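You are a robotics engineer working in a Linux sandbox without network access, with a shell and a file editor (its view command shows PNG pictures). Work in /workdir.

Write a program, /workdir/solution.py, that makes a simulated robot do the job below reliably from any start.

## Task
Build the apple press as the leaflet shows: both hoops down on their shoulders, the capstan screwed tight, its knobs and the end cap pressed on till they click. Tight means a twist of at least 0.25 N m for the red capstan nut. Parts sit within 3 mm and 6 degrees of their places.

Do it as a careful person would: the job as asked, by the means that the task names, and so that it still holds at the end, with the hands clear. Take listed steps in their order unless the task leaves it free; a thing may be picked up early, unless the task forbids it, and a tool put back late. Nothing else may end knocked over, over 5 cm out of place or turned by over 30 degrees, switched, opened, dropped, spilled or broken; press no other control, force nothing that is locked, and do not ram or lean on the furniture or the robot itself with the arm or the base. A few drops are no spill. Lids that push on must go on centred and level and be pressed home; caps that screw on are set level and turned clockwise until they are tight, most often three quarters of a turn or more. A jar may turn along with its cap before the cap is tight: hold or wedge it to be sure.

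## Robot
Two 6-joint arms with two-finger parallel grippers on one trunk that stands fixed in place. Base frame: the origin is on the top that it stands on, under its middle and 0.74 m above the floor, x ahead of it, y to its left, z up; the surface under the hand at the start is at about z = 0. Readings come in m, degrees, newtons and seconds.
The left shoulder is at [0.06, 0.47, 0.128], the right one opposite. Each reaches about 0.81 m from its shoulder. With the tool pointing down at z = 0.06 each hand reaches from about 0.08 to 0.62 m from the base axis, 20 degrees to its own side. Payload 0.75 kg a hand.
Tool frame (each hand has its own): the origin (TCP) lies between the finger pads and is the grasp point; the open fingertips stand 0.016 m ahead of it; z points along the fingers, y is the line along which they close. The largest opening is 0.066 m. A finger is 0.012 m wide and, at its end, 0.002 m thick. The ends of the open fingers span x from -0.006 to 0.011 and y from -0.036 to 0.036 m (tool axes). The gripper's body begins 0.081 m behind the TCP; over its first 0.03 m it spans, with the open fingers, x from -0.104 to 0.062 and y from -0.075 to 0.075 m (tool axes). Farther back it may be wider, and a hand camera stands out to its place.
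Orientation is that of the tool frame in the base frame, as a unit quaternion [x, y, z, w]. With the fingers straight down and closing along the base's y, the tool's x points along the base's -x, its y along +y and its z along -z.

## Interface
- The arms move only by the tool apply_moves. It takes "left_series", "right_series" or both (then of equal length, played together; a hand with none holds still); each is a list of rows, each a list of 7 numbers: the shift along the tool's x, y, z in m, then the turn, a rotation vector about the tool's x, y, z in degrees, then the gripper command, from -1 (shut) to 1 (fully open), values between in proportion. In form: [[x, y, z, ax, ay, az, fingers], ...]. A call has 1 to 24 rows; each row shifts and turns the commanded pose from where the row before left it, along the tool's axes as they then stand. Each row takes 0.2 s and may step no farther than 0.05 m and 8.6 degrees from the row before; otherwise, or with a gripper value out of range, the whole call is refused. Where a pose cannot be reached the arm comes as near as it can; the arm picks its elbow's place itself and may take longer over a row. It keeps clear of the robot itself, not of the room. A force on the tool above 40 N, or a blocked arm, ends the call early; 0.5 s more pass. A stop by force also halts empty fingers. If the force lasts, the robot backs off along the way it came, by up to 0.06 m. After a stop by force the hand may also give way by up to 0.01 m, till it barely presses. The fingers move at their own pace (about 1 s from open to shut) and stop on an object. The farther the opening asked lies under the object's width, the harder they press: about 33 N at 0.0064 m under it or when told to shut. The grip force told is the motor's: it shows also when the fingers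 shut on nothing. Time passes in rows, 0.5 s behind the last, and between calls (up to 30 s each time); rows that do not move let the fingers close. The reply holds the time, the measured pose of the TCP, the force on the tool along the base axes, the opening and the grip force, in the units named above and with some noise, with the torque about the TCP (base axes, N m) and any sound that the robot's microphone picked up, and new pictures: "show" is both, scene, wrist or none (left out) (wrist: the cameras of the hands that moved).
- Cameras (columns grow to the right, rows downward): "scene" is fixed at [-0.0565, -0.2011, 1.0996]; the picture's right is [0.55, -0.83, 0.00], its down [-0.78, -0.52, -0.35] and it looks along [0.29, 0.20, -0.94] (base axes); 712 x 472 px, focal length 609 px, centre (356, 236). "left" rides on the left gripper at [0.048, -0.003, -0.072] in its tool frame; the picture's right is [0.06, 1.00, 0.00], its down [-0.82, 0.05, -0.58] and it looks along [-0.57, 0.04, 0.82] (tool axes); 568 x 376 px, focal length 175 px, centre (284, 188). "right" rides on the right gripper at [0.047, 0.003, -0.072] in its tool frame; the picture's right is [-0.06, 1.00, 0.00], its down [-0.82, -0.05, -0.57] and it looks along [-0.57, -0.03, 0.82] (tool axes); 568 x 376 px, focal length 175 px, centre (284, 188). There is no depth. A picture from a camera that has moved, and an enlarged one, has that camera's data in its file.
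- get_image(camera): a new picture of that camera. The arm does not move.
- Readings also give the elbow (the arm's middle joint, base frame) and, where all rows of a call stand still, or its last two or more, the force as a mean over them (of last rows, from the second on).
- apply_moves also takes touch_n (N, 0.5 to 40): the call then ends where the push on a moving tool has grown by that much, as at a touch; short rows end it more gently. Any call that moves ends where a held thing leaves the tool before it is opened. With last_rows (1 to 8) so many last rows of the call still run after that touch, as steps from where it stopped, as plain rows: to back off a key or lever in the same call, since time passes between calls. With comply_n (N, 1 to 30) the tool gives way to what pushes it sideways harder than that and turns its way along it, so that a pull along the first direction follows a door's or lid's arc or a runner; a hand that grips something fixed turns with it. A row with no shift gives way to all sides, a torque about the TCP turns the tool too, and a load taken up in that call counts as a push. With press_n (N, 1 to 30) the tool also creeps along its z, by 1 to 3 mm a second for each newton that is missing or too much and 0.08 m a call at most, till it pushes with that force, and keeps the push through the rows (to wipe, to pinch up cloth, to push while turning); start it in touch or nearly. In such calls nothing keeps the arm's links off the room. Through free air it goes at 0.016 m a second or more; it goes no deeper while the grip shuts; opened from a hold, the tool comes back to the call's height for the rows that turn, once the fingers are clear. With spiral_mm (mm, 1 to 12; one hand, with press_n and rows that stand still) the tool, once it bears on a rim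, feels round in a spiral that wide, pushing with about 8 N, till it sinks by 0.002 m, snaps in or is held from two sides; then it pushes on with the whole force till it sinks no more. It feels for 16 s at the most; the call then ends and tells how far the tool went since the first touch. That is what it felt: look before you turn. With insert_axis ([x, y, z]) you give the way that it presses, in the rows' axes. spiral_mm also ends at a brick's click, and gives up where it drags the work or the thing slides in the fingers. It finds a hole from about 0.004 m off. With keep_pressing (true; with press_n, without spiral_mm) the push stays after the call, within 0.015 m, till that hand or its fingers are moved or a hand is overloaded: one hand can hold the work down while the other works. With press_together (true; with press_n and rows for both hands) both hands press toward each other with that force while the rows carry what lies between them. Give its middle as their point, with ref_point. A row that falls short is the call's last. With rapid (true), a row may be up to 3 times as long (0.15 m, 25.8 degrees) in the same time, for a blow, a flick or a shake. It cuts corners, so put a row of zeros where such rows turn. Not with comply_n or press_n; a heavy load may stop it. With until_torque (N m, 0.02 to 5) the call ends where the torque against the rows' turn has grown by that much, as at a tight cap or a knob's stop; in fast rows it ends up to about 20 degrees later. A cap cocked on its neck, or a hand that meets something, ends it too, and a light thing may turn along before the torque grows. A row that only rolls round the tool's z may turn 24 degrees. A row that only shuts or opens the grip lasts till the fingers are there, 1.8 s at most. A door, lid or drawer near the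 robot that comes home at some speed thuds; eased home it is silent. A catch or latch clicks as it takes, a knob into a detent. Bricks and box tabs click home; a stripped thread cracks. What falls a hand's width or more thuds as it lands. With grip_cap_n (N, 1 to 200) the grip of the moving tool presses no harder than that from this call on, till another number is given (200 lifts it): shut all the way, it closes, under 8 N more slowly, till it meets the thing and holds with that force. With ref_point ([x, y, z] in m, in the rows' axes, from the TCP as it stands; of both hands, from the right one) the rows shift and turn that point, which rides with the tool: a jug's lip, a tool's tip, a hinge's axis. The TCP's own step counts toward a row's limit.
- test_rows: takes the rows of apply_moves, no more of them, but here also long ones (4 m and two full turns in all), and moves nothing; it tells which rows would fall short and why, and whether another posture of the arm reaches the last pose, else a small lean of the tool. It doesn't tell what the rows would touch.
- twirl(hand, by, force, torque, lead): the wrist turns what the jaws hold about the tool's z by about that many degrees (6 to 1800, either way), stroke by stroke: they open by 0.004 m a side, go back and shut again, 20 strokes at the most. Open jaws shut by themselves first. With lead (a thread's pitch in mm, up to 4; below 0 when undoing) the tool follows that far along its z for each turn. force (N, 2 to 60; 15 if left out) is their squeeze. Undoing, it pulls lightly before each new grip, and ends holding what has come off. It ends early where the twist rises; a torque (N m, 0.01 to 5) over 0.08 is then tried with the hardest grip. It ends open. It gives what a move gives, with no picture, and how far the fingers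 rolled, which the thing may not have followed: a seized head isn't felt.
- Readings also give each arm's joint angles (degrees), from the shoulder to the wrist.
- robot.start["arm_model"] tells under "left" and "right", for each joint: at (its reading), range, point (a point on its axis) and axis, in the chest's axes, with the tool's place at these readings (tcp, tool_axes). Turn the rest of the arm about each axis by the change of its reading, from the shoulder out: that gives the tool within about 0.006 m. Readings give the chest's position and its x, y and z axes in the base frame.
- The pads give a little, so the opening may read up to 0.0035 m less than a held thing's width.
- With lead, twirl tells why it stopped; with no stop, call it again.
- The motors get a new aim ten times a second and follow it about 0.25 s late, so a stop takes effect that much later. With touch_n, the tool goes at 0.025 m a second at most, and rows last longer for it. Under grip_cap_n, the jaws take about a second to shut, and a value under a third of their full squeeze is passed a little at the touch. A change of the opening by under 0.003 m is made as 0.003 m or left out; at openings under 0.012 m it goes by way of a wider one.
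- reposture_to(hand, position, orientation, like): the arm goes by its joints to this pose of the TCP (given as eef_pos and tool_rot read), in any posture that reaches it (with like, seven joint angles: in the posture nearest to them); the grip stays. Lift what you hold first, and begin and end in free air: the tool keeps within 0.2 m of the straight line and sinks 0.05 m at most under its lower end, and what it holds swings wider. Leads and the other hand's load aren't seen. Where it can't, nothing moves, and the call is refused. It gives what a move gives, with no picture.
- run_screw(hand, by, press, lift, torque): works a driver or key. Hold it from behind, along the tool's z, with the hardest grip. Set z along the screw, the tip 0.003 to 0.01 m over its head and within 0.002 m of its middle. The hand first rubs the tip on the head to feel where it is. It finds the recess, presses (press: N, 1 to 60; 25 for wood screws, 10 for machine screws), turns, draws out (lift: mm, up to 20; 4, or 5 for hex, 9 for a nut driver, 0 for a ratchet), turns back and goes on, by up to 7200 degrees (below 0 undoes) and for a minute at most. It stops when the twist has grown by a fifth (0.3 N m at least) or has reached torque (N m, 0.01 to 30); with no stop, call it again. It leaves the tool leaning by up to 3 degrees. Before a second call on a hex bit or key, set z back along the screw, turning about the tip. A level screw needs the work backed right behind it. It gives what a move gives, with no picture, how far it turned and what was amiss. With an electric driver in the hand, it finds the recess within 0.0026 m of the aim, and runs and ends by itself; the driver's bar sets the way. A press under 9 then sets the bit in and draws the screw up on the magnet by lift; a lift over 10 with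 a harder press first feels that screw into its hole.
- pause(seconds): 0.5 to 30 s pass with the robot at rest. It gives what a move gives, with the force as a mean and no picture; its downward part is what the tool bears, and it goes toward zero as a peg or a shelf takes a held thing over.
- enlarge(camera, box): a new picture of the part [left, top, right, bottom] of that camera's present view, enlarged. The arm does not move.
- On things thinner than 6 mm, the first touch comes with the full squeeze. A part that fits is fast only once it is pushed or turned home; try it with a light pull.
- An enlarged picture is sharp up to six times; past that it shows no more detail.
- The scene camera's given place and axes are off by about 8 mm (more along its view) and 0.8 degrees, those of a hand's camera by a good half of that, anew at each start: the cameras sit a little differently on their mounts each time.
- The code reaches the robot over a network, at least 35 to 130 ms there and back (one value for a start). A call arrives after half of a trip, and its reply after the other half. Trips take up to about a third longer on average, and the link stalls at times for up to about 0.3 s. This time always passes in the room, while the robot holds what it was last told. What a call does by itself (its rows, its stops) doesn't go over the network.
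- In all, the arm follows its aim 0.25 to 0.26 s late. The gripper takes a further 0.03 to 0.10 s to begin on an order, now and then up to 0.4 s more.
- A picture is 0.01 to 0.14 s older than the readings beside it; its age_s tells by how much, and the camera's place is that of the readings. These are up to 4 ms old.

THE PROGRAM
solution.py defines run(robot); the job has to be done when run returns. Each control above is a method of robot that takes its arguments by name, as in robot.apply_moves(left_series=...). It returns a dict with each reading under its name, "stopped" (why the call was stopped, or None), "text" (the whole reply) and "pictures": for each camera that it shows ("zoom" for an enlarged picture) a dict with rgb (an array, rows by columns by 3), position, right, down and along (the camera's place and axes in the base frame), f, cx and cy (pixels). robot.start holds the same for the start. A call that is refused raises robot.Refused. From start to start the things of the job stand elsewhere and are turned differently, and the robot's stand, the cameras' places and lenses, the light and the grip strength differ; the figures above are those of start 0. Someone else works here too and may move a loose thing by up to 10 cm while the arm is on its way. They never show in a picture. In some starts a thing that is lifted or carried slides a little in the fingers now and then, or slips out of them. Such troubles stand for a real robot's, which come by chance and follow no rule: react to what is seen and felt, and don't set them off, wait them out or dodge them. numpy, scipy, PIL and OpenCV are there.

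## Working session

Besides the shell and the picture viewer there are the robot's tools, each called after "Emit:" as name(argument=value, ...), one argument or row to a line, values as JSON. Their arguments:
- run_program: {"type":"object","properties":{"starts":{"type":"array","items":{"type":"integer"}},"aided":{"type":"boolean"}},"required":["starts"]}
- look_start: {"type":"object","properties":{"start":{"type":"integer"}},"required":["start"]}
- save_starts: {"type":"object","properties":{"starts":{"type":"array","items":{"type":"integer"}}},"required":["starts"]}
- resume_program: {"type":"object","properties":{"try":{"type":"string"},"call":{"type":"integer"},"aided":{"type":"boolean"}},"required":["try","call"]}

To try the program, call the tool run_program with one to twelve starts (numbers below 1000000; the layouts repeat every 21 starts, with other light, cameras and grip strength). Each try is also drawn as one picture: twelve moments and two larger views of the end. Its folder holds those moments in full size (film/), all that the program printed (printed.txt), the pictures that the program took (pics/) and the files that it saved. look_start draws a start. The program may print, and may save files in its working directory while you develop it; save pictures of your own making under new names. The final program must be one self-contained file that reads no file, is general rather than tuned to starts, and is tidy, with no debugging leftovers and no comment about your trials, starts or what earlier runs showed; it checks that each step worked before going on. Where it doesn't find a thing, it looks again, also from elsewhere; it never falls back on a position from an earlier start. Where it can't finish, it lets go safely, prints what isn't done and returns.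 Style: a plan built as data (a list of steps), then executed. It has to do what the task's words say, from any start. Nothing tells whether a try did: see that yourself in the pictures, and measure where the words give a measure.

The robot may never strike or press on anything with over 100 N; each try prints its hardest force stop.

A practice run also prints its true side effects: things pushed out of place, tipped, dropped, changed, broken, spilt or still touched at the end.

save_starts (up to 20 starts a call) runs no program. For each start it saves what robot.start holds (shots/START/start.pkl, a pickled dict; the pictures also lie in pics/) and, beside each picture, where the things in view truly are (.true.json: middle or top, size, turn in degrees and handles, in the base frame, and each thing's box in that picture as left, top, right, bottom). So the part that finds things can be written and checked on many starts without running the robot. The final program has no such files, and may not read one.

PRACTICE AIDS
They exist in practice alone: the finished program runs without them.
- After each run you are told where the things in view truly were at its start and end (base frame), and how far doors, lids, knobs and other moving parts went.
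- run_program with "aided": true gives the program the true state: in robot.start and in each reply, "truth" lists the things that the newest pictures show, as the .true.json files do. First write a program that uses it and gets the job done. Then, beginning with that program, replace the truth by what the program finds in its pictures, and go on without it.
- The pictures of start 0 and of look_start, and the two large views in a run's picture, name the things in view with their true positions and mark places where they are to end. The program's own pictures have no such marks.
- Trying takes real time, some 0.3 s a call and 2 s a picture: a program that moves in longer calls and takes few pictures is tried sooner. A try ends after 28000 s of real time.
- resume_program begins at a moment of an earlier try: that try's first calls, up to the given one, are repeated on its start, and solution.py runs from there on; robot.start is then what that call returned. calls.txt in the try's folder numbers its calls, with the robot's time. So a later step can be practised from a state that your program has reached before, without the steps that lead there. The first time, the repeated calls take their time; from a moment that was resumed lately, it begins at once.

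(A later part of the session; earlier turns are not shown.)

```bash
cd /workdir && cat src/72_push.py src/75_screw.py src/80_plan.py; cat t_flip.py off.py
```

```text
# ---------------------------------------------------------------- pushing home

TIP = np.array([3.3, 0, 14.7]) * MM     # the fingers' ends in the tool's frame
SPINS = [turn(angle * DEG * Z) for angle in range(-84, 96, 12) if angle]
SHOWN = 0.41        # the least rating of a part that is in the press


def station(cell, options, costs, opening, but=None):
    """Takes the hand that is best for it to just behind one of the options, which are pairs of an arm and a pose."""
    space = Space([thing for thing in cell.things() if thing is not but])

    def finish(index):
        arm, pose = options[index]
        poses = backed(pose, np.linspace(0.002, HOVER, 5))
        gap = space.gaps(arm, arm.joints_for(poses), opening).min()
        room = 0.3 * cramp(gap, -0.002) + 4 * (gap < 0.001)
        return Choice(costs[index] + room + 0.3 * strain(arm, poses[-1]) + 0.6 * arm.parked, hold=options[index])

    choice = cheapest(costs, finish)
    if choice.hold is None:
        raise Trouble('no hand can get at the press')
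    arm, pose = choice.hold
    arm.fingers = opening
    cell.travel(arm, pose @ shift(z=-HOVER))
    return arm, pose


def push(cell, part, spot, opening, most):
    """Pushes down on a spot of a built part with the fingers' ends, harder and harder till it clicks or gives way."""
    options, costs = [], []
    for arm, spin, lean in itertools.product(cell.arms, np.arange(0, 360, 30) * DEG, np.arange(-40, 41, 10) * DEG):
        corner = TIP + np.clip(lean / (20 * DEG), -1, 1) * 0.004 * X
        options.append((arm, shift(*carry(part.pose, spot)) @ turn(spin * Z) @ turn((np.pi - lean) * Y) @ shift(*-corner)))
        costs.append(strain(arm, backed(options[-1][1], (0, HOVER))).max() + 4 * lean ** 2)
    arm, pose = station(cell, options, costs, opening, part)
    pose = shift(*-carry(part.pose, spot)) @ pose
    seen = cell.examine(arm, part)
    pose = shift(*carry((seen if seen.rating > DOUBTFUL else part).pose, spot)) @ pose
    settle(arm, shift(z=0.006) @ pose, 0.001)
    clicks = arm.clicks
    creep(arm, shift(z=-0.003) @ pose, free=False)
    for force in np.arange(min(8, most), most + 1, 3):
        if arm.clicks == clicks and np.linalg.norm(arm.force) < 33 and np.linalg.norm(arm.miss(pose)) < 0.009:
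            arm.lean(TIP, force * DOWN)
    arm.lean(TIP, 0 * DOWN, rows=2)
    draw_back(arm)


def see(cell, part):
    """A built part as a hand's camera shows it: from where the hand is and, if that leaves doubt, from above."""
    if part.kind is CAPSTAN:
        guesses = SPINS
    else:
        heights = np.arange(0.007, SPINDLE_TOP * MM - part.pose[2, 3] + 0.005, 0.007)
        guesses = [shift(z=height) for height in (heights[:3] if part.kind is STAVE else heights)]
    if part.kind in (BLACK_HOOP, SILVER_HOOP):
        guesses += [turn(yaw * Z) @ about(0.06 * X, turn(tilt * Y)) @ turn(-yaw * Z)
                    for yaw in np.arange(6) * 60 * DEG for tilt in (0.12, 0.26)]
    near = [arm for arm in cell.arms if np.linalg.norm(arm.tool()[:3, 3] - part.middle) < 0.18]
    seen = cell.examine(near[0], part, guesses) if near else Thing(part.kind, part.pose, 0)
    arm = cell.look_at(part.middle) if seen.rating < SURE or hangs(part, seen) else None
    return max(seen, cell.examine(arm, part, guesses), key=lambda option: option.rating) if arm else seen


def hangs(part, seen):
    """Whether a part is seen above its place or askew; a knob or the cap stands a little higher till it has clicked."""
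    return seen.middle[2] - part.middle[2] > (0.008 if part.kind in (KNOB, CAP) else 0.0045) or seen.pose[2, 2] < np.cos(7 * DEG)


def slide_home(cell, part):
    """Checks that a part has gone down to its place, and helps it down if it hangs."""
    for _ in range(4):
        seen = see(cell, part)
        if seen.rating < SHOWN:
            cell.built.remove(part)
            raise Trouble(f'the {part.kind.name} does not show in its place')
        if not hangs(part, seen):
            return
        top = part.kind.mesh.points[part.kind.mesh.points[:, 2] > part.kind.height - 0.5 * MM]
        if part.kind in (BLACK_HOOP, SILVER_HOOP):
            spot, opening = top[carry(seen.pose, top)[:, 2].argmax()], 0.002
        else:
            spot, opening = top.mean(0), 2 * np.linalg.norm(top - top.mean(0), axis=1).mean() if part.kind.turns == 24 else 0.006
        home, part.pose = inv(cell.pan.pose) @ part.pose, seen.pose
        try:
            push(cell, part, spot, opening, 11)
        finally:
            part.pose = cell.pan.pose @ home
    raise Trouble(f'the {part.kind.name} hangs above its place')


def click_home(cell, part):
    """Presses a knob or the cap on till it clicks, or till it has borne three full pushes in its place."""
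    fastened = sum(thing.kind in (KNOB, CAP) for thing in cell.built)
    for _ in range(3):
        slide_home(cell, part)
        push(cell, part, part.kind.height * Z, 0.006, 32)
        if sum(arm.clicks for arm in cell.arms) >= fastened:
            return
    slide_home(cell, part)
    print(f'No click was heard from the {part.kind.name}.')


# ---------------------------------------------------------------- the capstan

STROKE = np.arange(0, 331, 7.5) * DEG
PITCH, HUB, NUT_TIGHT = 0.00175, 0.031, 0.137
TIGHT_READINGS = ((1.65, 1), (1.35, 4), (0.8, 16))      # enough: a twist in N m that is read so many times
HUB_GRASPS = grasps((0, 0, 13), HUB / MM, (0, 180, -20, 20, 160, 200), np.arange(-40, 41, 10) * DEG)


def round_spindle(cell, tool, angle, sink=0.0):
    """The tool's pose after a clockwise turn with the nut."""
    return about(cell.pan.pose[:3, 3], flat(0, 0, -angle, -sink - PITCH * angle / (2 * np.pi))) @ tool


def span(cell, arm, tool):
    """How far an arm can turn the nut from this pose."""
    poses = np.array([round_spindle(cell, tool, angle) for angle in STROKE])
    joints = arm.joints_for(poses)
    easy = (strain(arm, poses) < 4) & (joints[:, 2] > 33 * DEG) & (joints[:, 4] < 115 * DEG)
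    return STROKE[max(np.append(easy, False).argmin() - 1, 0)]


def measure_nut(cell, nut, seen):
    """Takes over how the nut is turned and, in part, how high it stands."""
    if seen.rating < SHOWN:
        raise Trouble('the capstan does not show on the spindle')
    height = max(nut.pose[2, 3] + 0.35 * (seen.pose[2, 3] - nut.pose[2, 3]), NUT_TIGHT)
    nut.pose = cell.pan.pose @ flat(0, 0, yaw_of(inv(cell.pan.pose) @ seen.pose), height)


def grip_hub(cell, nut):
    """Takes the nut's hub with the hand that gets the longest stroke; at the end, close behind the nut's arms.

    If the nut shows poorly from where the hand waits, it is measured once from above.
    """
    holds, doubted = list(itertools.product(cell.arms, HUB_GRASPS)), False
    for _ in range(5):
        planned, late = nut.pose, nut.pose[2, 3] < NUT_TIGHT + 0.001
        options = [(arm, planned @ grasp.pose) for arm, grasp in holds]
        costs = [6 + 0.7 * grasp.penalty - span(cell, arm, planned @ grasp.pose) - late * grasp.pose[0, 1] * grasp.pose[1, 1]
                 for arm, grasp in holds]
        arm, pose = station(cell, options, costs, HUB + APPROACH)
        seen = cell.examine(arm, nut, SPINS)
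        if seen.rating > SURE - 0.03:
            measure_nut(cell, nut, seen)
        elif not doubted:
            measure_nut(cell, nut, see(cell, nut))
            doubted = True
        turned = wrap(yaw_of(nut.pose @ inv(planned)), np.pi)
        if abs(turned) < 10 * DEG and np.linalg.norm(arm.miss(pose)) < 1.3 * HOVER:
            close_on(arm, nut, Grasp(inv(nut.pose) @ shift(*(nut.pose - planned)[:3, 3]) @ pose, HUB))
            return arm
    raise Trouble('no hand got a good hold on the capstan')


def wind(cell, arm, nut):
    """Turns the gripped nut as far as the arm goes, gently where it is nearly down; tells whether it is tight."""
    start = arm.tool()
    whole = span(cell, arm, start)
    free = np.clip((nut.pose[2, 3] - NUT_TIGHT - 0.0012) / PITCH * 2 * np.pi, 0, whole)
    angles = np.r_[np.arange(0, free, 7.5 * DEG), np.arange(free, whole + 1e-6, 3.5 * DEG)][1:]
    poses = [round_spindle(cell, start, angle, min(0.003, 0.008 * angle)) for angle in angles]
    tight = bool(poses and arm.follow(arm.joints_for(np.array(poses)), free=False, until_torque=0.35)) and tighten(cell, arm)
    if tight:
        arm.lean(PAD, np.zeros(3), rows=2)
    nut.pose = round_spindle(cell, nut.pose, (0.1 - yaw_of(arm.tool() @ inv(start))) % (2 * np.pi) - 0.1)
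    return tight


def tighten(cell, arm):
    """Turns on in small steps to a twist just short of turning the whole press; tells whether it got there."""
    start, twists = arm.tool(), []
    while all(sum(twist > level for twist in twists) < count for level, count in TIGHT_READINGS):
        joints = arm.joints_for(round_spindle(cell, start, 1.5 * DEG * (len(twists) + 1), 0.002))
        if len(twists) > 100 or not arm.allows(joints) or joints[2] < 28 * DEG or arm.follow([joints] * 3, free=False):
            return max(twists, default=0) > 1.35
        twists.append(arm.torque[2])
    return True


def screw_down(cell, nut):
    """Screws the nut down stroke by stroke, and tightens it."""
    seen = see(cell, nut)
    if seen.rating < SHOWN:
        cell.built.remove(nut)
    measure_nut(cell, nut, seen)
    for _ in range(45):
        arm = grip_hub(cell, nut)
        tight = wind(cell, arm, nut)
        let_go(arm, APPROACH)
        if tight:
            measure_nut(cell, nut, see(cell, nut))
            if nut.pose[2, 3] < NUT_TIGHT + 0.004:
                return
    raise Trouble('the capstan did not get tight on the washer')


# ---------------------------------------------------------------- the job

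POCKETS = np.array([turn(k * 45 * DEG * Z) @ shift(BASKET * MM, 0, SOLE * MM) for k in range(8)])
PINS = [shift(0.0521 * side, 0, 0.0159) for side in (1, -1)]


def pocket(pan, pose):
    return Seat(pan, pose[None], (RIM - SOLE) * MM, 0.008, doors=((0, 0, 0), (0.035, 0, 0.005), (0, 0, 0.085)))


def hardest_pocket(cell, kind):
    """The empty pocket that would be hardest to get at once all the others are filled."""
    staves = [Thing(kind, cell.pan.pose @ pose) for pose in POCKETS]
    filled = [thing for thing in cell.built if thing.kind is kind]
    ways, costs = Ways([thing for thing in cell.things() if thing not in filled] + staves), {}
    waiting = [thing.middle for thing in cell.loose if thing.kind is kind] or [cell.pan.middle]
    far = {arm: np.mean(np.linalg.norm(waiting - arm.shoulder, axis=1) > 0.6) for arm in cell.arms}
    for k, stave in enumerate(staves):
        if all(np.linalg.norm(stave.middle - thing.middle) > 0.02 for thing in filled):
            costs[k] = np.inf
            for arm, grasp in sorted(itertools.product(cell.arms, kind.grasps), key=lambda pair: pair[1].penalty):
                extra = grasp.penalty + RELAY * far[arm]
                way = ways.put(arm, pocket(cell.pan, POCKETS[k]), kind, grasp, costs[k] - extra, stave)
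                costs[k] = min(costs[k], extra + way.cost)
    return pocket(cell.pan, POCKETS[max(costs, key=costs.get)])


def on_axis(height, drop=0, clear=10):
    """A seat round the spindle, in mm: how high it is, how far the part may slide to it, and the room to line it up."""
    def seat(cell, kind):
        staves = tuple(thing for thing in cell.built if thing.kind is STAVE and kind in (BLACK_HOOP, SILVER_HOOP))
        poses = np.array([flat(0, 0, yaw, height * MM) for yaw in np.arange(0, 360, 15) * DEG])
        return Seat(cell.pan, poses, (SPINDLE_TOP - height) * MM, drop * MM, clear * MM, yielding=staves)
    return seat


def free_pin(cell, kind):
    nut = next(thing for thing in cell.built if thing.kind is CAPSTAN)
    knobs = [thing.pose[:3, 3] for thing in cell.built if thing.kind is KNOB]
    pins = [pin for pin in PINS if all(np.linalg.norm((nut.pose @ pin)[:3, 3] - knob) > 0.03 for knob in knobs)]
    return Seat(nut, np.concatenate([pin @ kind.twins for pin in pins]), 0.0161)


@dataclass
class Step:
    title: str
    kind: Kind
    seat: Callable          # picks the seat for the part
    put: Callable           # brings the held part into it
    finish: Callable        # gets the part home, and checks that it is


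PLAN = [
    Step('drain plate', DRAIN, on_axis(SOLE, 90), Placing.insert, slide_home),
    *(Step(f'stave {number}', STAVE, hardest_pocket, Placing.insert, slide_home) for number in range(1, 9)),
    Step('black hoop', BLACK_HOOP, on_axis(58, 35, 18), Placing.drape, slide_home),
    Step('silver hoop', SILVER_HOOP, on_axis(100, 10.5, 18), Placing.drape, slide_home),
    Step('press plate', PRESS_PLATE, on_axis(44, 80), Placing.insert, slide_home),
    Step('lower block', BLOCK, on_axis(72, 60), Placing.insert, slide_home),
    Step('upper block', BLOCK, on_axis(100, 30), Placing.insert, slide_home),
    Step('washer', WASHER, on_axis(128, 30), Placing.insert, slide_home),
    Step('capstan', CAPSTAN, on_axis(147, 10), Placing.insert, screw_down),
    Step('first knob', KNOB, free_pin, Placing.insert, click_home),
    Step('second knob', KNOB, free_pin, Placing.insert, click_home),
    Step('end cap', CAP, on_axis(160), Placing.insert, click_home),
]
FAULTS = (Trouble, ValueError, IndexError, cv2.error)       # a picture or a fit that makes no sense raises one of the last three


def clear_hands(cell):
    """Gets both hands out of whatever they are in, and empty to their places at the sides."""
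    for arm in sorted(cell.arms, key=lambda arm: bool(arm.load)):
        if not arm.parked:
            arm.anchor()
            if not arm.load and arm.fingers == 0:
                arm.grip(arm.opening + RELEASE)
            for _ in range(4):
                if Space(cell.things()).room(arm, arm.joints[None], arm.opening, arm.load)[0][0] < 0.012:
                    draw_back(arm, Z if arm.load else None)
        if arm.load:
            put_aside(cell, arm)
        cell.park(arm)


def perform(cell, step):
    """Carries out a step; after a mishap it looks at everything afresh and goes on from what it finds."""
    part = None
    for arm in cell.arms:
        arm.failures = []
    for attempt in range(7):
        try:
            if attempt:
                clear_hands(cell)
                picture = cell.survey()
                if part and part not in cell.built and step.kind in cell.missing(0) and see(cell, part).rating > SURE:
                    cell.built.append(part)
                cell.take_stock(picture)
            if part not in cell.built:
                seat = step.seat(cell, step.kind)
                placing = Placing(cell, fetch(cell, step.kind, seat), seat)
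                part = Thing(step.kind, placing.place)
                step.put(placing)
                part.pose = placing.place
                cell.built.append(part)
                let_go(placing.arm)
            step.finish(cell, part)
            return
        except (*FAULTS, cell.robot.Refused) as fault:
            print(f'{step.title}: {fault}')
            for arm in cell.arms:
                arm.failures.append(arm.tool())
    raise Trouble(f'gave up at the {step.title}')


def run(robot):
    cell, steps = Cell(robot), list(PLAN)
    try:
        cell.begin()
        while steps:
            perform(cell, steps[0])
            steps.pop(0)
    except (*FAULTS, robot.Refused) as fault:
        print(fault)
    for _ in range(3):
        with contextlib.suppress(*FAULTS, robot.Refused):
            clear_hands(cell)
    print('Not done: ' + ', '.join(step.title for step in steps) + '.' if steps else 'The press is built.')
from off import *
import sys,re,copy
from multiprocessing import Pool
def one(run):
    out=[]; L=open(f'runs/{run}/log.txt').read().split('\n'); want=None
    for l in L:
        m=re.match(r'(\d+) \S+ TAKE (\w+) ([a-z ]+) \[',l)
        if m: want=m.group(3)
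        m=re.match(r'(\d+) \S+ sight ([a-z ]+) (0\.\d+)',l)
        if m and m.group(2)==want:
            n=int(m.group(1)); name=want; want=None
            if name not in('stave','knob','end cap','capstan','block'): continue
            st=pickle.load(open(f'runs/{run}/rec/state_{n:04d}.pkl','rb')); cell=restore(None,st); arm=cell.arms[st['tag']=='right']
            ts=[t for t in cell.loose if t.kind.name==name]
            i=cell.loose.index(min(ts,key=lambda t:np.linalg.norm(t.middle-carry(arm.tool(),PAD+.045*Z)+0*Z)))
            if cell.loose[i].upright: continue
            s=[]
            for flip in (0,1):
                cell,arm,p=replay(run,n); t=cell.loose[i]
                if flip: t.pose=about(t.middle,turn(np.pi*Z))@t.pose
                s.append(cell.sight(arm,p,t))
            out.append(f"{name.replace(' ','_')} {run} {n} xup {t.pose[2,0]:.1f} {s[0]:.2f} {s[1]:.2f} {s[0]-s[1]:.2f}")
    return out
runs=[d.split('/')[-1] for p in sys.argv[1:] for d in sorted(glob.glob(f'runs/{p}_start*'))]
with Pool(2) as P:
    for o in P.imap(one,runs):
        for l in o: print(l)
from cal import *
import json
exec(open('/workdir/x/dev.py').read().split('_sight, _gauge')[0].split('class Spy')[0])
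_d=open('/workdir/x/dev.py').read(); exec(_d[_d.index('def pack'):_d.index('def opening')])
def state(run,n=None):
    fs=sorted(glob.glob(f'/workdir/runs/{run}/state_*.pkl')); f=[x for x in fs if n is None or int(x[-8:-4])<=n][-1]
    cell=restore(None,pickle.load(open(f,'rb'))); return cell
def picture(run,n,cell=None,side=None,opening=None,gain=1):
    calls=[int(l.split()[0]) for l in open(f'/workdir/runs/{run}/calls.txt') if 'enlarge' in l or 'get_image' in l]
    fs=sorted((x for x in glob.glob(f'/workdir/runs/{run}/pics/*.png') if '/000_' not in x),key=lambda x:int(x.split('/')[-1].split('_')[0]))
    f=fs[calls.index(n)-len(calls)]; d=json.load(open(f[:-4]+'.json')); d['rgb']=cv2.imread(f)[...,::-1].copy()
    p=Picture(d,gain); p.raw=d['rgb']
    if side:
        arm=cell.arms[side=='right']; arm.joints=arm.solve(p.told@inv(arm.mount)); arm.nudge=np.eye(4); p.pose=arm.camera(); hand=inv(p.pose)@arm.tool()
        p.covers=[(finger_mesh(opening or arm.opening),hand)]
        if arm.load: p.covers.append((arm.load.kind.mesh,hand@arm.load.pose))
    return p
def overhead(run,n,cell):
    """n: call of the last tile"""
    ps=[picture(run,k) for k in range(n-15,n+1)]; whole=picture(run,n-16).raw; h,w=whole.shape[0]//4,whole.shape[1]//4; rows=[]
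    for i in range(4):
        rows.append(np.hstack([np.minimum(ps[4*i+j].raw*np.median((whole[i*h:i*h+h,j*w:j*w+w]+1.)/(cv2.resize(ps[4*i+j].raw,(w,h))+1.),axis=(0,1)),255).astype(np.uint8) for j in range(4)]))
    t=ps[0].told; p=Picture(dict(rgb=np.vstack(rows),f=ps[0].f,cx=ps[0].centre[0]+.5,cy=ps[0].centre[1]+.5,right=t[:3,0],down=t[:3,1],along=t[:3,2],position=t[:3,3])); p.pose=p.told@cell.askew; return p
def tintmap(p):
    t=tints(p); im=np.zeros_like(p.rgb)
    for k,c in dict(bench=(0,90,0),red=(255,0,0),wood=(255,160,60),brass=(255,255,0),black=(60,60,160),pale=(255,255,255)).items(): im[t[k]]=c
    return im

def replay(run,n,gain=None):
    """cell, arm and picture as they were at the hand picture of call n"""
    st=pickle.load(open(f'/workdir/runs/{run}/rec/state_{n:04d}.pkl','rb')); cell=restore(None,st); arm=cell.arms[st['tag']=='right']
    p=picture(run,n,gain=gain or arm.gain); p.pose,p.doubt=arm.camera(),0.003; hand=inv(p.pose)@arm.tool()
    p.covers=[(finger_mesh(arm.opening+0.002*bool(arm.load)),hand)]+([(arm.load.kind.mesh,hand@arm.load.pose)] if arm.load else [])
    cell.shoot=lambda *a,**k: p
    return cell,arm,p
```

```bash
cd /workdir && cat src/20_fit.py | sed -n 1,200p; cat cal.py | head -60; cat t_pics.py
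```

```text
# ---------------------------------------------------------------- pictures and model fitting

class Picture:
    """A camera picture; pose is the camera's frame (right, down, along) in the base frame."""

    def __init__(self, data, gain=1.0):
        self.smooth = cv2.GaussianBlur(np.minimum(np.float32(data['rgb']) * np.float32(gain), 255), (0, 0), 0.7)
        self.f, self.centre = data['f'], np.array([data['cx'], data['cy']]) - 0.5
        self.size = np.array(self.smooth.shape[1::-1])
        u, _, vt = np.linalg.svd(np.c_[data['right'], data['down'], data['along']])
        self.told = frame(u @ vt, data['position'])
        self.pose = self.told
        self.doubt = 1e-4       # how far off the camera's height may be
        self.covers = []        # the robot's own meshes in view, with their poses in the camera's frame

    def shrunk(self, scale):
        small = copy.copy(self)
        small.smooth = cv2.resize(self.smooth, None, fx=scale, fy=scale, interpolation=cv2.INTER_AREA)
        small.f, small.centre = self.f * scale, (self.centre + 0.5) * scale - 0.5
        small.size = np.array(small.smooth.shape[1::-1])
        return small

    def pixels(self, points):
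        """Where points of the camera's frame show."""
        return self.centre + self.f * points[..., :2] / np.maximum(points[..., 2:], 1e-3)

    def project(self, points):
        return self.pixels(carry(inv(self.pose), points))

    def span(self, length, points):
        """How many pixels a length takes up at the nearer ones of these points."""
        return length * self.f / max(np.percentile(carry(inv(self.pose), points)[:, 2], 25), 0.05)

    def inside(self, pixels, margin=0):
        return ((pixels >= margin) & (pixels <= self.size - 1 - margin)).all(-1)

    def on_plane(self, pixels, height=0.0):
        """The points at this height that show at the pixels."""
        rays = (np.asarray(pixels, float) - self.centre) / self.f @ self.pose[:3, :2].T + self.pose[:3, 2]
        return self.pose[:3, 3] + rays * (height - self.pose[2, 3]) / np.minimum(rays[..., 2:], -1e-3)

    def sample(self, image, pixels):
        where = pixels.astype(np.float32)
        return cv2.remap(image, where[..., 0], where[..., 1], cv2.INTER_LINEAR, borderMode=cv2.BORDER_REPLICATE)


def facets(picture, mesh, pose):
    """A mesh's corners in the camera's frame, which faces are turned to it, and their shaded colours."""
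    points = carry(pose, mesh.points)
    normals = mesh.normals @ pose[:3, :3].T
    front = (normals * points[mesh.faces[:, 0]]).sum(1) < 0
    return points, front, mesh.colours * (0.62 + 0.38 * normals @ picture.pose[2, :3])[:, None]


def fronts(picture, placed):
    """The triangles that these meshes, each with its pose, turn to the camera, and their colours."""
    triangles, colours = [], []
    for mesh, pose in placed:
        points, front, shades = facets(picture, mesh, pose)
        triangles.append(points[mesh.faces[front]])
        colours.append(shades[front])
    return np.vstack(triangles), np.vstack(colours)


def depths_behind(rays, triangles):
    """For each ray and triangle, the depth at which they meet (infinite where they don't)."""
    weights = np.cross(np.roll(triangles, -1, 1), np.roll(triangles, -2, 1))
    weights /= np.minimum((weights[:, 0] * triangles[:, 0]).sum(1), -1e-18)[:, None, None]
    a, b, c = (rays.astype(np.float32) @ weights[:, k].T.astype(np.float32) for k in range(3))
    hit = (a >= 0) & (b >= 0) & (c >= 0)
    depths = np.full(a.shape, np.inf, np.float32)
    depths[hit] = 1 / np.maximum(a[hit] + b[hit] + c[hit], 1e-9)
    return depths


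def thinned(chosen, most):
    """The places of at most so many of the chosen ones, evenly spread."""
    places = np.flatnonzero(chosen)
    return places[np.linspace(0, len(places) - 1, min(len(places), most)).astype(int)]


class Outline:
    """Points on the visible edges of a mesh, with the picture's edges that lie near each."""

    def __init__(self, picture, mesh, pose, blockers, reach, most=500):
        self.picture = picture
        points, front, shades = facets(picture, mesh, pose)
        seen = front[mesh.wings]
        chosen = np.flatnonzero(((seen[:, 0] != seen[:, 1]) | (mesh.sharp & seen[:, 0]))
                                & (points[mesh.edges, 2].min(1) > 0.005))
        ends = picture.pixels(points[mesh.edges[chosen]])
        lengths = np.minimum(np.linalg.norm(ends[:, 1] - ends[:, 0], axis=1), 600)
        total = np.cumsum(lengths)
        marks = np.arange(1.0, lengths.sum(), 2.5)
        which = np.searchsorted(total, marks)
        edge, share = chosen[which], (1 - (total[which] - marks) / lengths[which])[:, None]
        spots = points[mesh.edges[edge, 0]] * (1 - share) + points[mesh.edges[edge, 1]] * share
        pixels = picture.pixels(spots)
        along = unit(ends[which, 1] - ends[which, 0])
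        keep = thinned(picture.inside(pixels, 3), 3 * most)
        edge, share, spots, pixels, along = (v[keep] for v in (edge, share, spots, pixels, along))

        triangles, colours = fronts(picture, [(mesh, pose), *blockers])
        corners = picture.pixels(triangles)
        near = (corners.max(1) >= pixels.min(0, initial=1e9)).all(1) & (corners.min(1) <= pixels.max(0, initial=-1e9)).all(1)
        near[0] = True
        gaps = depths_behind(spots / spots[:, 2:], triangles[near]) - spots[:, 2:].astype(np.float32)
        keep = thinned(gaps.min(1) > -0.7 * MM, most)
        gaps[gaps < 0.7 * MM] = np.inf
        behind = np.where(np.isfinite(gaps.min(1))[:, None], colours[near][gaps.argmin(1)], COLOURS['table'])
        wings = mesh.wings[edge]
        left, right = (np.where(front[wings[:, k]][:, None], shades[wings[:, k]], behind) for k in (0, 1))
        expected = np.where((front[wings[:, 0]] | front[wings[:, 1]])[:, None], right - left, 0)[keep]

        self.ends, self.share = mesh.edges[edge[keep]], share[keep]
        self.points = mesh.points[self.ends[:, 0]] * (1 - self.share) + mesh.points[self.ends[:, 1]] * self.share
        self.pixels, along = pixels[keep], along[keep]
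        self.across = np.c_[-along[:, 1], along[:, 0]]
        self.worth = np.clip(np.linalg.norm(expected, axis=1) / 60, 0.15, 1)
        self.offsets, self.strengths = self._edges(along, expected, int(reach))

    def _edges(self, along, expected, reach, count=5):
        """The strongest steps of colour across each edge point; those that go the wrong way count little."""
        if not len(self.pixels):
            return np.zeros((0, count)), np.zeros((0, count))
        steps = np.arange(-reach - 2, reach + 3)
        line = self.pixels[:, None] + steps[:, None] * self.across[:, None]
        profile = sum(self.picture.sample(self.picture.smooth, line + k * along[:, None]) for k in (-1.2, 0, 1.2)) / 3
        slope = profile[:, 2:] - profile[:, :-2]
        size = np.linalg.norm(slope, axis=2)
        a, b, c = size[:, :-2], size[:, 1:-1], size[:, 2:]
        agrees = (unit(slope[:, 1:-1]) * unit(expected)[:, None]).sum(2)
        contrast = b / (40 + profile[:, 2:-2].mean(2))
        strength = contrast ** 2 / (contrast ** 2 + 0.12 ** 2) * (b >= a) * (b > c)
        strength *= 1 - self.worth[:, None] * np.clip(0.55 - agrees, 0, 0.85)
        offset = steps[2:-2] + 0.5 * (a - c) / np.minimum(a - 2 * b + c, -1e-6)
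        best = np.argsort(-strength, axis=1)[:, :count]
        return np.take_along_axis(np.clip(offset, -reach - 1, reach + 1), best, 1), np.take_along_axis(strength, best, 1)

    def moved(self, pose):
        """How far each point lies across its edge from where it was, with the mesh at this pose."""
        return ((self.picture.pixels(carry(pose, self.points)) - self.pixels) * self.across).sum(1)

    def match(self, moved, spread):
        """For each point, the offset of the edge that it belongs to, a weight, and how well it matches."""
        likely = self.strengths * np.exp(-0.5 * ((self.offsets - moved[:, None]) / spread) ** 2)
        total = likely.sum(1)
        target = (likely * self.offsets).sum(1) / np.maximum(total, 1e-9)
        return target, self.worth * total / (total + 0.15), np.minimum(total, 1)


@dataclass
class Fit:
    x: np.ndarray
    covariance: np.ndarray
    scores: list
    counts: list

    @property
    def score(self):
        return np.dot(self.scores, self.counts) / max(sum(self.counts), 1)


def narrowing(widest, last=3):
    """Search widths, each at least a third of the one before."""
    return np.geomspace(max(widest, last), last, max(3, int(np.ceil(np.log(widest / last) / np.log(3))) + 1))


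def fit(targets, poses_of, prior, reaches=(10, 4), start=None):
    """Finds the numbers x for which the meshes' edges lie best on those in the pictures.

    targets are (picture, mesh, blockers); poses_of(x) gives each mesh's pose in its camera's frame.
    prior holds the spreads (or the covariance) of x about zero; reaches are the search widths in pixels.
    """
    prior = np.asarray(prior, float)
    firmness = np.linalg.inv(np.diag(prior ** 2) if prior.ndim == 1 else prior)
    x = np.zeros(len(prior)) if start is None else np.array(start, float)
    for reach in reaches:
        outlines = [Outline(picture, mesh, pose, blockers, reach)
                    for (picture, mesh, blockers), pose in zip(targets, poses_of(x))]

        def moved(values):
            return [outline.moved(pose) for outline, pose in zip(outlines, poses_of(values))]

        slopes = np.stack([np.concatenate(moved(x + 1e-5 * e)) for e in np.eye(len(x))], 1) / 1e-5
        for spread in np.geomspace(reach / 2, max(0.8, reach / 8), 9):
            now = moved(x)
            matches = [outline.match(offsets, spread) for outline, offsets in zip(outlines, now)]
            target, weight, _ = (np.concatenate(v) for v in zip(*matches))
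            weighted = slopes.T * weight / (2.0 + spread) ** 2
            information = weighted @ slopes + firmness
            x = x + np.linalg.solve(information, weighted @ (target - np.concatenate(now)) - firmness @ x)
    counts = [outline.worth.sum() for outline in outlines]
    scores = [outline.match(offsets, 1.2)[2] @ outline.worth / max(count, 1e-9)
              for outline, offsets, count in zip(outlines, moved(x), counts)]
    return Fit(x, np.linalg.inv(information), scores, counts)

import os; os.environ['OMP_NUM_THREADS']='1'; os.environ['OPENBLAS_NUM_THREADS']='1'
import glob
for f in sorted(glob.glob('/workdir/src/[0-9]*.py')): exec(compile(open(f).read(),f,'exec'))
import pickle,time
np.set_printoptions(precision=3,suppress=True,linewidth=200)
def draw(pic,items,scale=1,blockers=()):
    im=cv2.resize(pic.rgb,None,fx=scale,fy=scale,interpolation=cv2.INTER_CUBIC)
    for mesh,pose in items:
        o=Outline(pic,mesh,pose,blockers,3,most=1500); _,_,m=o.match(np.zeros(len(o.pixels)),1.2)
        for p,k in zip(o.pixels,m):
            u,v=np.round((p+0.5)*scale-0.5).astype(int); im[v:v+1+(scale>1),u:u+1+(scale>1)]=(0,255,0) if k>0.3 else (0,120,255)
    return im
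def grid(ims,cols,name='/workdir/pics/m.png'):
    h=max(i.shape[0] for i in ims); w=max(i.shape[1] for i in ims); rows=-(-len(ims)//cols)
    M=np.zeros((rows*h,cols*w,3),np.uint8)
    for k,i in enumerate(ims): M[k//cols*h:k//cols*h+i.shape[0],k%cols*w:k%cols*w+i.shape[1]]=i
    cv2.imwrite(name,M[...,::-1])
def tcp(r,h): return frame(Rotation.from_quat(r[h+'_tool_rot']).as_matrix(),r[h+'_eef_pos'])
def shape_fit(make,P,free,views,reaches=(8,5,3,3),sig=2.0,verbose=True):
    """views: dict(pic,pose(model in camera),prior(6),blockers). joint GN over shape+poses"""
    P=dict(P); P0=dict(P)
    for v in views: v.setdefault('x',np.zeros(6))
    for reach in reaches:
        mesh=make(P); dV=np.stack([(make({**P,k:P[k]+0.01}).points-mesh.points)/0.01 for k in free],-1)
        O=[]
        for v in views:
            T=v['pose']@twist(v['x']); o=Outline(v['pic'],mesh,T,v.get('blockers',()),reach)
            Jx=np.stack([o.moved(v['pose']@twist(v['x']+1e-5*e)) for e in np.eye(6)],1)/1e-5
            dP=dV[o.ends[:,0]]*(1-o.share[...,None])+dV[o.ends[:,1]]*o.share[...,None]
            Js=np.stack([((v['pic'].pixels(carry(T,o.points+0.01*dP[...,k]))-o.pixels)*o.across).sum(1)/0.01 for k in range(len(free))],1)
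            O.append((o,Jx,Js,np.zeros(6)))
        ds=np.zeros(len(free)); s0=np.array([P[k]-P0[k] for k in free])
        for spread in np.geomspace(reach/2,max(0.7,reach/8),12):
            H=np.eye(len(free))/sig**2; g=-(s0+ds)/sig**2; keep=[]
            for v,(o,Jx,Js,dx) in zip(views,O):
                now=Jx@dx+Js@ds; t,w,m=o.match(now,spread); w=w/(1+spread)**2; F=np.diag(1/np.array(v['prior'])**2)
                A=(Jx.T*w)@Jx+F; B=(Jx.T*w)@Js; a=(Jx.T*w)@(t-now)-F@(v['x']+dx)
                H+=(Js.T*w)@Js-B.T@np.linalg.solve(A,B); g+=(Js.T*w)@(t-now)-B.T@np.linalg.solve(A,a); keep.append((A,B,a))
                v['score']=m@o.worth/max(o.worth.sum(),1e-9)
            d=np.linalg.solve(H,g); ds+=d
            for (A,B,a),(o,Jx,Js,dx) in zip(keep,O): dx+=np.linalg.solve(A,a-B@d)
        for k,d in zip(free,ds): P[k]+=d
        for v,o in zip(views,O): v['x']=v['x']+o[3]
        if verbose: print(reach,'score %.3f'%np.mean([v['score'] for v in views]))
    sd=np.sqrt(np.diag(np.linalg.inv(H)))
    print({k:round(float(P[k]),2) for k in P}); print('sd',dict(zip(free,sd.round(2).tolist())))
    for v in views: v['fit']=v['pose']@twist(v['x'])
    return P
def stitch(tiles):
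    M=np.vstack([np.hstack([tiles[i*4+j]['rgb'] for i in range(4)]) for j in range(4)])
    return dict(tiles[0],rgb=M)
class Rb:
    def __init__(s,start): s.start=start
import sys,glob,cv2,numpy as np
run,lo,hi,out=sys.argv[1],int(sys.argv[2]),int(sys.argv[3]),sys.argv[4]
L=[l.split() for l in open(f'runs/{run}/calls.txt')]
calls=[int(l[0]) for l in L if l[-1] in('enlarge','get_image')]
fs=sorted((x for x in glob.glob(f'runs/{run}/pics/*.png') if '/000_' not in x),key=lambda x:int(x.split('/')[-1].split('_')[0]))
assert len(fs)==len(calls),(len(fs),len(calls))
scene=[int(l[0]) for l in L if l[-1]=='get_image']; print('overheads at',scene)
T=[]
for n,f in zip(calls,fs):
    if lo<=n<=hi and not any(0<n-s<=16 for s in scene):
        im=cv2.resize(cv2.imread(f),(300,200),interpolation=cv2.INTER_AREA); cv2.putText(im,str(n),(4,16),0,.6,(0,255,255),2); T.append(im)
while len(T)%5: T.append(0*T[0])
cv2.imwrite(out,np.vstack([np.hstack(T[i:i+5]) for i in range(0,len(T),5)])); print(len(T))
```

```bash
cd /workdir && grep -n "" runs/040_start38/log.txt | sed -n 1,400p | awk -F: '{print}' | grep -E "^[0-9]+:(3[0-9][0-9]|40[0-9]) " | cut -c1-200; cat runs/056_start76/printed.txt
```

```text
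stave 1: the stave slipped out of the fingers
stave 8: no hand got a good hold on the stave
lower block: the block slipped out of the fingers
The press is built.
```

```bash
cd /workdir && head -c 600 runs/040_start38/log.txt; grep -nE "^(3[3-9][0-9]|40[0-9]) " runs/040_start38/log.txt | cut -c1-200; ls runs/040_start38/rec | sed -n 1,5p; cat /tmp/flip.txt | grep stave | head -40
```

```text
1 1s   repos l n=0  p=[347.7  62.  227.2] F=[ 3.2 -5.4  2.8] T=[ 0.04 -0.04  0.01] o=66.0 
2 6s   apply l n=23  p=[275.1 568.8 285. ] F=[-0.4 -0.9 -1. ] T=[-0.02 -0.06  0.05] o=66.0 
2 6s     miss [0.31 1.64 0.9 ] q [-0.41  0.29 -0.4   0.09  0.23 -0.1 ] at [-25. -22. 101.  -0. 101.   0.]
3 7s   repos r n=0  p=[ 306.  -175.9  259.3] F=[0.2 2.1 0.9] T=[-0.07  0.01  0.04] o=66.0 
4 11s   apply r n=18  p=[ 274.1 -570.1  284.4] F=[-0.8  0.6 -0.7] T=[-0.03 -0.02  0.01] o=66.0 
4 11s     miss [ 1.33 -0.33  1.49] q [ 0.17  0.16 -0.42 -0.13  0.04  0.1 ] at [-25. -22. 101.   0. 101.  -0.]
22 15s   apply465:330 499s   apply l n=9  p=[357.  254.3 132.5] F=[-1.3 -0.5 -0.8] T=[0.05 0.02 0.02] o=9.9 
466:330 499s     miss [ 0.34  0.45 -0.06] q [ 0.03  0.    0.1  -0.27 -0.03  0.29] at [ 52.   2. 112. -34.  67. 102.]
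467:331 499s gauge stave 0.59 [-0.14  0.01 -0.34][ 0.36 -0.04 -0.06]
468:332 500s   repos l n=0  p=[357.  254.3 132.6] F=[-0.5  0.7 -1.1] T=[ 0.02  0.04 -0.02] o=9.9 
469:333 508s   apply l n=24  p=[ 268.  -101.3  156.9] F=[-1.97  7.19 -2.05] T=[-0.08 -0.02  0.  ] o=9.9 
470:334 509s   apply l n=1  p=[ 268.  -100.9  159.2] F=[-0.3  0.4 -0.2] T=[0.04 0.02 0.02] o=9.9 
471:334 509s     miss [ 0.5  -0.58 -0.27] q [-0.    0.02  0.09 -0.15 -0.32  0.3 ] at [ 75.  32.  63. -17.  56.  29.]
472:335 509s gauge stave 0.49 [-0.03 -0.01  0.06][-0.22  0.07  0.1 ]
473:335 509s sight pan 0.65 tool moved [0.28 0.   0.24] [-0.32  0.07 -0.02] thing [-0.4   0.05] 0.3
474:336 511s   apply l n=4  p=[ 269.6 -101.8  156.9] F=[ 1.4 -4.   0.3] T=[ 0.07  0.01 -0.01] o=9.9 
475:336 511s     miss [-1.5  -0.04  1.85] q [ 0.07 -0.26  0.1   0.24 -0.01 -0.03] at [ 75.  32.  62. -17.  56.  30.]
476:336 511s line_up None [33.4   0.9  29.93] tilt [-0.05  0.27  0.08] drop 0.008 (0.035, 0, 0.005)
477:337 513s   apply l n=8  p=[293.5 -80.2 151.5] F=[ 1.  -5.3  0.2] T=[0.07 0.04 0.01] o=9.9 
478:337 513s     miss [0.95 1.72 2.28] q [-0.19 -0.27 -0.03  0.21  0.37 -0.43] at [ 71.  29.  69. -16.  52.  27.]
479:338 514s   apply l n=4  p=[295.  -77.7 150.9] F=[ 1.3  0.2 -0.3] T=[-0.08  0.04 -0.08] o=9.9 
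480:338 514s     miss [-0.39 -1.    0.07] q [ 0.03  0.06 -0.09  0.11 -0.15 -0.1 ] at [ 71.  29.  69. -16.  53.  27.]
481:338 514s line_up None [-1.15 -0.66 23.94] tilt [-0.25  0.19  0.41] drop 0.008 (0.035, 0, 0.005)
482:339 514s gauge stave 0.44 [ 0.02 -0.01  0.  ][ 0.04  0.05 -0.03]
483:339 514s sight pan 0.72 tool moved [ 0.02 -0.08  0.04] [-0.    0.04 -0.01] thing [-0.04  0.15] 0.1
484:340 516s   apply l n=4  p=[294.8 -77.6 147.1] F=[ 1.2 -2.6 -1.2] T=[-0.07  0.01 -0.05] o=9.9 
485:340 516s     miss [-0.39 -0.74  0.14] q [ 0.02  0.07 -0.13  0.14 -0.01  0.  ] at [ 71.  29.  70. -16.  51.  27.]
486:341 517s   apply l n=4  p=[294.7 -78.2 147.3] F=[ 1.5 -4.2  0.4] T=[ 0.04  0.04 -0.04] o=9.9 
487:341 517s     miss [-0.57 -0.12  0.03] q [ 0.06 -0.   -0.01 -0.    0.06  0.1 ] at [ 71.  29.  70. -16.  51.  27.]
488:342 519s   apply l n=4  p=[293.9 -77.3 145.8] F=[-2.1  2.  -2.5] T=[-0.03 -0.01  0.01] o=9.9 
489:342 519s     miss [ 0.27 -1.13  1.46] q [ 0.06  0.02 -0.2  -0.2  -0.11 -0.1 ] at [ 71.  29.  70. -16.  51.  27.]
490:343 520s   apply l n=4  p=[295.6 -78.1 146.3] F=[ 2.2 -5.6  1.1] T=[ 0.07  0.05 -0.03] o=9.9 
491:343 520s     miss [-1.17 -0.07  0.03] q [ 0.09 -0.02 -0.02  0.11  0.15 -0.  ] at [ 71.  29.  70. -16.  51.  27.]
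492:344 521s   apply l n=4  p=[294.9 -76.8 145.5] F=[ 0.8 -2.2 -0.5] T=[ 0.09 -0.02 -0.06] o=9.9 
493:344 521s     miss [-0.55 -1.4   0.53] q [ 0.12  0.05 -0.09 -0.11 -0.22  0.1 ] at [ 71.  29.  70. -16.  51.  27.]
494:344 521s line_up None [-1.44 -1.12 18.59] tilt [-0.18  0.04 -0.  ] drop 0.008 (0.035, 0, 0.005)
495:345 522s   apply l n=2  p=[294.7 -76.9 143.4] F=[ 0.5 -2.2  4.4] T=[ 0.19  0.1  -0.02] o=9.9 
496:345 522s     miss [-0.01 -0.44 -2.14] q [-0.    0.25 -0.06  0.06 -0.05 -0.07] at [ 71.  29.  71. -16.  51.  27.]
497:346 528s   apply l n=23  p=[293.7 -78.2 135.3] F=[ 0.6 -0.7  2.5] T=[ 0.03  0.1  -0.01] o=9.9 
498:346 528s     miss [ 0.41 -0.16 -1.05] q [-0.07  0.16 -0.11  0.15  0.02 -0.04] at [ 71.  29.  72. -17.  49.  27.]
499:346 528s feel_in True [ 0.06 -0.19  8.35] tilt [ 0.12  0.09 -0.07] drop 0.008 (0.035, 0, 0.005)
500:346 528s insert None [ 0.06 -0.19  8.35] tilt [ 0.12  0.09 -0.07] drop 0.008 (0.035, 0, 0.005)
501:347 528s   apply l n=1  p=[293.8 -78.6 134.5] F=[ 0.74 -0.81  1.76] T=[ 0.11  0.06 -0.05] o=19.9 
502:348 531s   apply l n=8  p=[278.5 -60.8 173.4] F=[ 0.1  2.6 -1.3] T=[-0.08  0.01  0.02] o=19.9 
503:348 531s     miss [ 0.59 -0.79 -0.09] q [ 0.03  0.27 -0.42 -0.18  0.27  0.07] at [ 72.  23.  74. -16.  53.  27.]
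504:349 531s sight pan 0.69 tool moved [-0.04  0.02 -0.03] [ 0.08 -0.03  0.01] thing [ 0.14 -0.11] -0.2
505:349 531s examine stave 0.57 moved [ 0.55  0.44 -0.12][ 0.16 -0.35 -0.64] at [-32.61 -33.23  25.88][  -0.33   -0.36 -135.64]
506:349 531s ===== stave 7 done
507:349 531s TAKE left stave [121.1  101.55  18.93][-1.31 83.59  1.46] tool z [-0.4  -0.01 -0.92] w 0.032100000000000004
508:350 533s   repos l n=0  p=[278.5 -59.7 173.2] F=[ 0.   2.6 -0.9] T=[0.11 0.07 0.01] o=19.9 
509:351 539s   apply l n=24  p=[201.3 101.6  69.1] F=[-0.8 -0.7  0.9] T=[-0.03 -0.08  0.03] o=45.9 
510:352 540s   apply l n=2  p=[201.3 101.7  69. ] F=[ 0.6 -1.  -1.5] T=[-0.02  0.01  0.03] o=45.9 
511:352 540s     miss [-0.03 -0.41  0.93] q [ 0.12  0.01 -0.26 -0.21  0.24  0.2 ] at [  60.   19.   98.   19.   74. -128.]
512:353 540s review: lost [] new [] moved [1.] missing []
513:354 540s sight stave 0.00 tool moved [0. 0. 0.] [ 0. -0. -0.] thing [0. 0.] 0.0
514:355 540s review: lost [] new [] moved [0.] missing []
515:356 540s sight stave 0.00 tool moved [0. 0. 0.] [ 0. -0. -0.] thing [0. 0.] 0.0
516:357 541s   repos l n=0  p=[201.4 101.7  69.1] F=[ 0.4 -1.3 -0.9] T=[0.01 0.   0.02] o=45.9 
517:358 547s   apply l n=24  p=[335.8 492.4 255.7] F=[3.4 0.5 1.8] T=[-0.1   0.04 -0.04] o=45.9 
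518:359 549s   apply l n=10  p=[274.9 570.4 286.8] F=[1.9 0.  0.5] T=[0.   0.06 0.05] o=45.9 
519:359 549s     miss [ 0.56  0.11 -0.85] q [-0.07  0.33 -0.09  0.13  0.18 -0.1 ] at [-25. -22. 101.  -0. 101.   0.]
520:376 549s review: lost [] new [('stave', 0.54, [168.0, 106.0, 15.0])] moved [1. 0. 1. 0. 0. 0. 0. 0. 0. 2.] missing []
521:376 549s TAKE left stave [119.33 101.34  18.93][-3.63 83.54  4.07] tool z [-0.4  -0.03 -0.92] w 0.032100000000000004
522:377 554s   repos l n=0  p=[274.8 570.4 286.6] F=[ 1.1 -0.9 -1.1] T=[ 0.04 -0.01  0.06] o=45.9 
523:378 559s   apply l n=23  p=[205.4 105.9  67.1] F=[ 0.2 -1.3 -0.9] T=[ 0.01  0.   -0.02] o=45.9 
524:378 559s     miss [-0.01  0.25  0.2 ] q [ 0.    0.09 -0.16 -0.08  0.29 -0.14] at [ 59.  18. 100.  19.  72.  54.]
525:379 559s review: lost [] new [] moved [1. 1. 2.] missing []
526:380 559s sight stave 0.45 tool moved [ 0.1  -0.22 -1.91] [-0.03  0.26  0.01] thing [-0.15  0.34] -0.0
527:381 561s   apply l n=5  p=[200.5 105.   53. ] F=[-0.6  1.6  0.1] T=[ 0.03  0.01 -0.04] o=45.9 
528:381 561s     miss [ 0.03 -0.55 -0.22] q [ 0.08  0.12 -0.16 -0.09  0.04  0.16] at [ 60.  19. 101.  19.  70.  53.]
529:382 564s   apply l n=9 {'touch_n': 20} p=[189.7 103.2  27.9] F=[ 0.7  0.8 -0.7] T=[-0.02 -0.04  0.02] o=45.9 
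530:382 564s     miss [0.03 0.89 0.25] q [-0.01 -0.03 -0.01 -0.17  0.23  0.16] at [ 61.  21. 103.  20.  65.  52.]
531:383 565s   apply l n=1  p=[189.7 103.1  28. ] F=[ 0.21 -0.17  0.07] T=[ 0.03  0.05 -0.01] o=31.0 
532:384 567s   apply l n=9  p=[190.8 102.   62.9] F=[-0.2 -1.1 -0.7] T=[-0.01 -0.04  0.05] o=31.0 
533:384 567s     miss [-1.12  0.69 -0.08] q [ 0.01 -0.14  0.29  0.19 -0.08 -0.1 ] at [ 61.  18. 101.  19.  71.  55.]
534:385 567s gauge stave 0.61 [ 1.6   0.07 -0.7 ][-0.08 -4.27  0.06]
535:386 569s   repos l n=0  p=[190.8 102.   63. ] F=[ 0.1  0.9 -1.9] T=[-0.03  0.03  0.05] o=31.0 
536:387 579s   apply l n=24  p=[495.8 343.5 131.1] F=[-4.9  3.8 -0.3] T=[-0.02  0.01  0.09] o=31.0 
537:388 580s   apply l n=5  p=[504.7 337.6  94.3] F=[ 0.2 -0.9  0.1] T=[0.05 0.02 0.08] o=31.0 
538:388 580s     miss [-2.59 -1.84 -2.1 ] q [0.33 0.18 0.25 0.14 0.24 0.07] at [ 35.  41.  71. -47. 100. 127.]
539:389 580s gauge stave 0.74 [-0.56 -0.02  0.48][0.12 0.85 0.11]
540:390 582s   apply l n=5  p=[502.3 333.5  78.7] F=[ 3.6 -1.9 -0.9] T=[-0.07  0.06 -0.03] o=31.0 
541:390 582s     miss [-0.28  1.27  0.89] q [-0.16 -0.09 -0.01  0.08  0.21  0.18] at [ 35.  43.  71. -47.  99. 128.]
542:391 584s   apply l n=3 {'touch_n': 20} p=[501.9 333.9  71.8] F=[-3.  -1.   7.7] T=[-0.19  0.2  -0.01] o=31.0 
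543:391 584s     miss [ 0.15  0.79 -3.31] q [-0.16  0.41 -0.12  0.2  -0.07  0.3 ] at [ 35.  43.  72. -47.  98. 129.]
544:392 584s   apply l n=1  p=[501.7 334.3  66.6] F=[-1.72  0.43  3.12] T=[ 0.11  0.05 -0.05] o=40.9 
545:393 587s   apply l n=9  p=[500.6 296.6  91.6] F=[-3.   2.7 -1.2] T=[-0.08 -0.06  0.01] o=40.9 
546:393 587s     miss [0.08 0.21 0.07] q [-0.08  0.14 -0.29  0.08  0.25  0.11] at [ 39.  46.  62. -47. 105. 126.]
547:393 587s TAKE left stave [495.   344.25   0.  ][ 0.  0. 90.] tool z [ 0.34 -0.   -0.94] w 0.011
548:394 588s   repos l n=0  p=[501.1 296.4  91.5] F=[-1.3 -0.3  0. ] T=[0.08 0.   0.04] o=40.9 
549:395 593s   apply l n=21  p=[483.1 345.9 138.8] F=[-2.4  1.  -0.9] T=[ 0.03 -0.07 -0.05] o=25.0 
550:395 593s     miss [ 0.56 -2.18  1.89] q [ 0.24 -0.14 -0.1  -0.01 -0.2   0.22] at [ 20.   5. 104. -10.  50.  22.]
551:396 593s review: lost [('stave', [495.0, 354.0, 49.0])] new [('stave', 0.74, [496.0, 415.0, 10.0])] moved [] missing []
552:396 593s TAKE left stave [494.78 366.04   0.  ][-70.01 -68.81 -70.01] tool z [-0.01 -0.5  -0.87] w 0.032100000000000004
553:397 595s   repos l n=0  p=[483.7 345.2 139.2] F=[ 1.7 -1.   0.1] T=[0.03 0.05 0.05] o=25.0 
554:398 600s   apply l n=20  p=[500.1 458.6  51.9] F=[ 2.   0.9 -1.1] T=[-0.06  0.04 -0.03] o=46.0 
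555:398 600s     miss [-1.45 -1.13  0.06] q [ 0.19 -0.19  0.25 -0.21  0.01  0.2 ] at [-10.  25.  94.  29.  69.  64.]
556:399 600s review: lost [] new [] moved [1.] missing []
557:400 600s sight stave 0.71 tool moved [0.12 0.11 1.28] [0.28 0.   0.  ] thing [-0.2  -0.16] -0.0
558:401 601s   apply l n=5  p=[499.1 448.2  36.3] F=[ 0.3  0.2 -0.4] T=[0.03 0.01 0.03] o=46.0 
559:401 601s     miss [-0.34  0.37 -1.08] q [-0.07  0.08  0.12  0.06 -0.11 -0.  ] at [-9. 26. 95. 30. 66. 64.]
560:402 604s   apply l n=9 {'touch_n': 20} p=[499.5 435.8  12.4] F=[ 2.1  0.  -1.4] T=[ 0.   -0.03 -0.02] o=46.0 
561:402 604s     miss [-1.39 -0.9  -0.31] q [0.05 0.   0.13 0.04 0.21 0.01] at [-7. 28. 97. 31. 62. 63.]
562:403 605s   apply l n=1  p=[499.5 435.8  12.4] F=[ 3.21  0.4  -0.1 ] T=[-0.01  0.04  0.  ] o=31.0 
563:404 608s   apply l n=9  p=[498.9 435.4  45.9] F=[-4.  -0.6 -0.6] T=[-0.03 -0.08  0.02] o=31.0 
564:404 608s     miss [1.05 0.47 1.32] q [-0.03 -0.14 -0.09 -0.02 -0.12  0.07] at [-7. 25. 95. 30. 66. 66.]
565:405 608s gauge stave 0.67 [-0.53 -0.02 -0.18][-0.52  0.9   0.82]
566:406 609s   repos l n=0  p=[499.  435.4  46.2] F=[-1.4  0.  -1.3] T=[-0.05  0.03 -0.06] o=31.0 
567:407 616s   apply l n=24  p=[487.7 117.6 193.5] F=[-7.8  3.6 -2.6] T=[ 0.08 -0.06  0.05] o=31.0 
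568:408 619s   apply l n=15  p=[411.3  18.2 122.9] F=[-6.3  4.2 -0.7] T=[-0.06 -0.08  0.03] o=31.0 
569:408 619s     miss [ 0.8   0.58 -2.72] q [-0.09  0.13  0.26 -0.09 -0.16 -0.02] at [ 35.  57.  35.  58. 100. -99.]
570:409 619s gauge stave 0.64 [0.01 0.03 0.13][-0.01 -0.13 -0.12]
571:409 619s sight pan 0.61 tool moved [-0.91 -0.24  0.32] [ 0.26 -0.33 -0.01] thing [1.31 0.34] -0.1
state_0024.pkl
state_0027.pkl
state_0030.pkl
state_0033.pkl
state_0036.pkl
stave 033_start1 351 xup 0.0 0.72 0.00 0.72
stave 033_start11 419 xup 1.0 0.75 0.43 0.32
stave 033_start13 391 xup 1.0 0.72 0.38 0.34
stave 033_start5 403 xup 1.0 0.66 0.39 0.27
stave 036_start32 351 xup 1.0 0.76 0.46 0.30
stave 040_start22 312 xup 0.0 0.74 0.00 0.74
stave 040_start22 343 xup 0.0 0.75 0.00 0.75
stave 040_start26 354 xup 0.0 0.68 0.00 0.68
stave 040_start30 346 xup 1.0 0.72 0.45 0.28
stave 040_start38 354 xup -1.0 0.00 0.00 0.00
stave 040_start38 380 xup -1.0 0.45 0.38 0.08
stave 040_start38 400 xup 1.0 0.71 0.44 0.27
stave 053_start62 377 xup 1.0 0.74 0.00 0.74
stave 053_start62 410 xup 1.0 0.65 0.36 0.29
stave 053_start62 443 xup 1.0 0.75 0.00 0.75
stave 053_start62 477 xup 1.0 0.62 0.00 0.62
stave 053_start62 510 xup 1.0 0.76 0.39 0.37
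stave 053_start62 560 xup 1.0 0.72 0.00 0.72
stave 053_start62 594 xup 1.0 0.76 0.00 0.76
stave 054_start62 638 xup 1.0 0.70 0.00 0.70
stave 054_start62 673 xup 1.0 0.70 0.00 0.70
stave 054_start62 695 xup 1.0 0.67 0.00 0.67
stave 054_start62 733 xup 1.0 0.71 0.00 0.71
stave 054_start62 770 xup 1.0 0.66 0.38 0.27
stave 054_start62 807 xup 1.0 0.65 0.00 0.65
stave 055_start64 318 xup 0.0 0.77 0.00 0.77
```

```bash
cd /workdir && python3 t_pics.py 056_start76 330 480 /tmp/m76.png
```

```text
overheads at [5, 84, 148, 441, 607]
35
```

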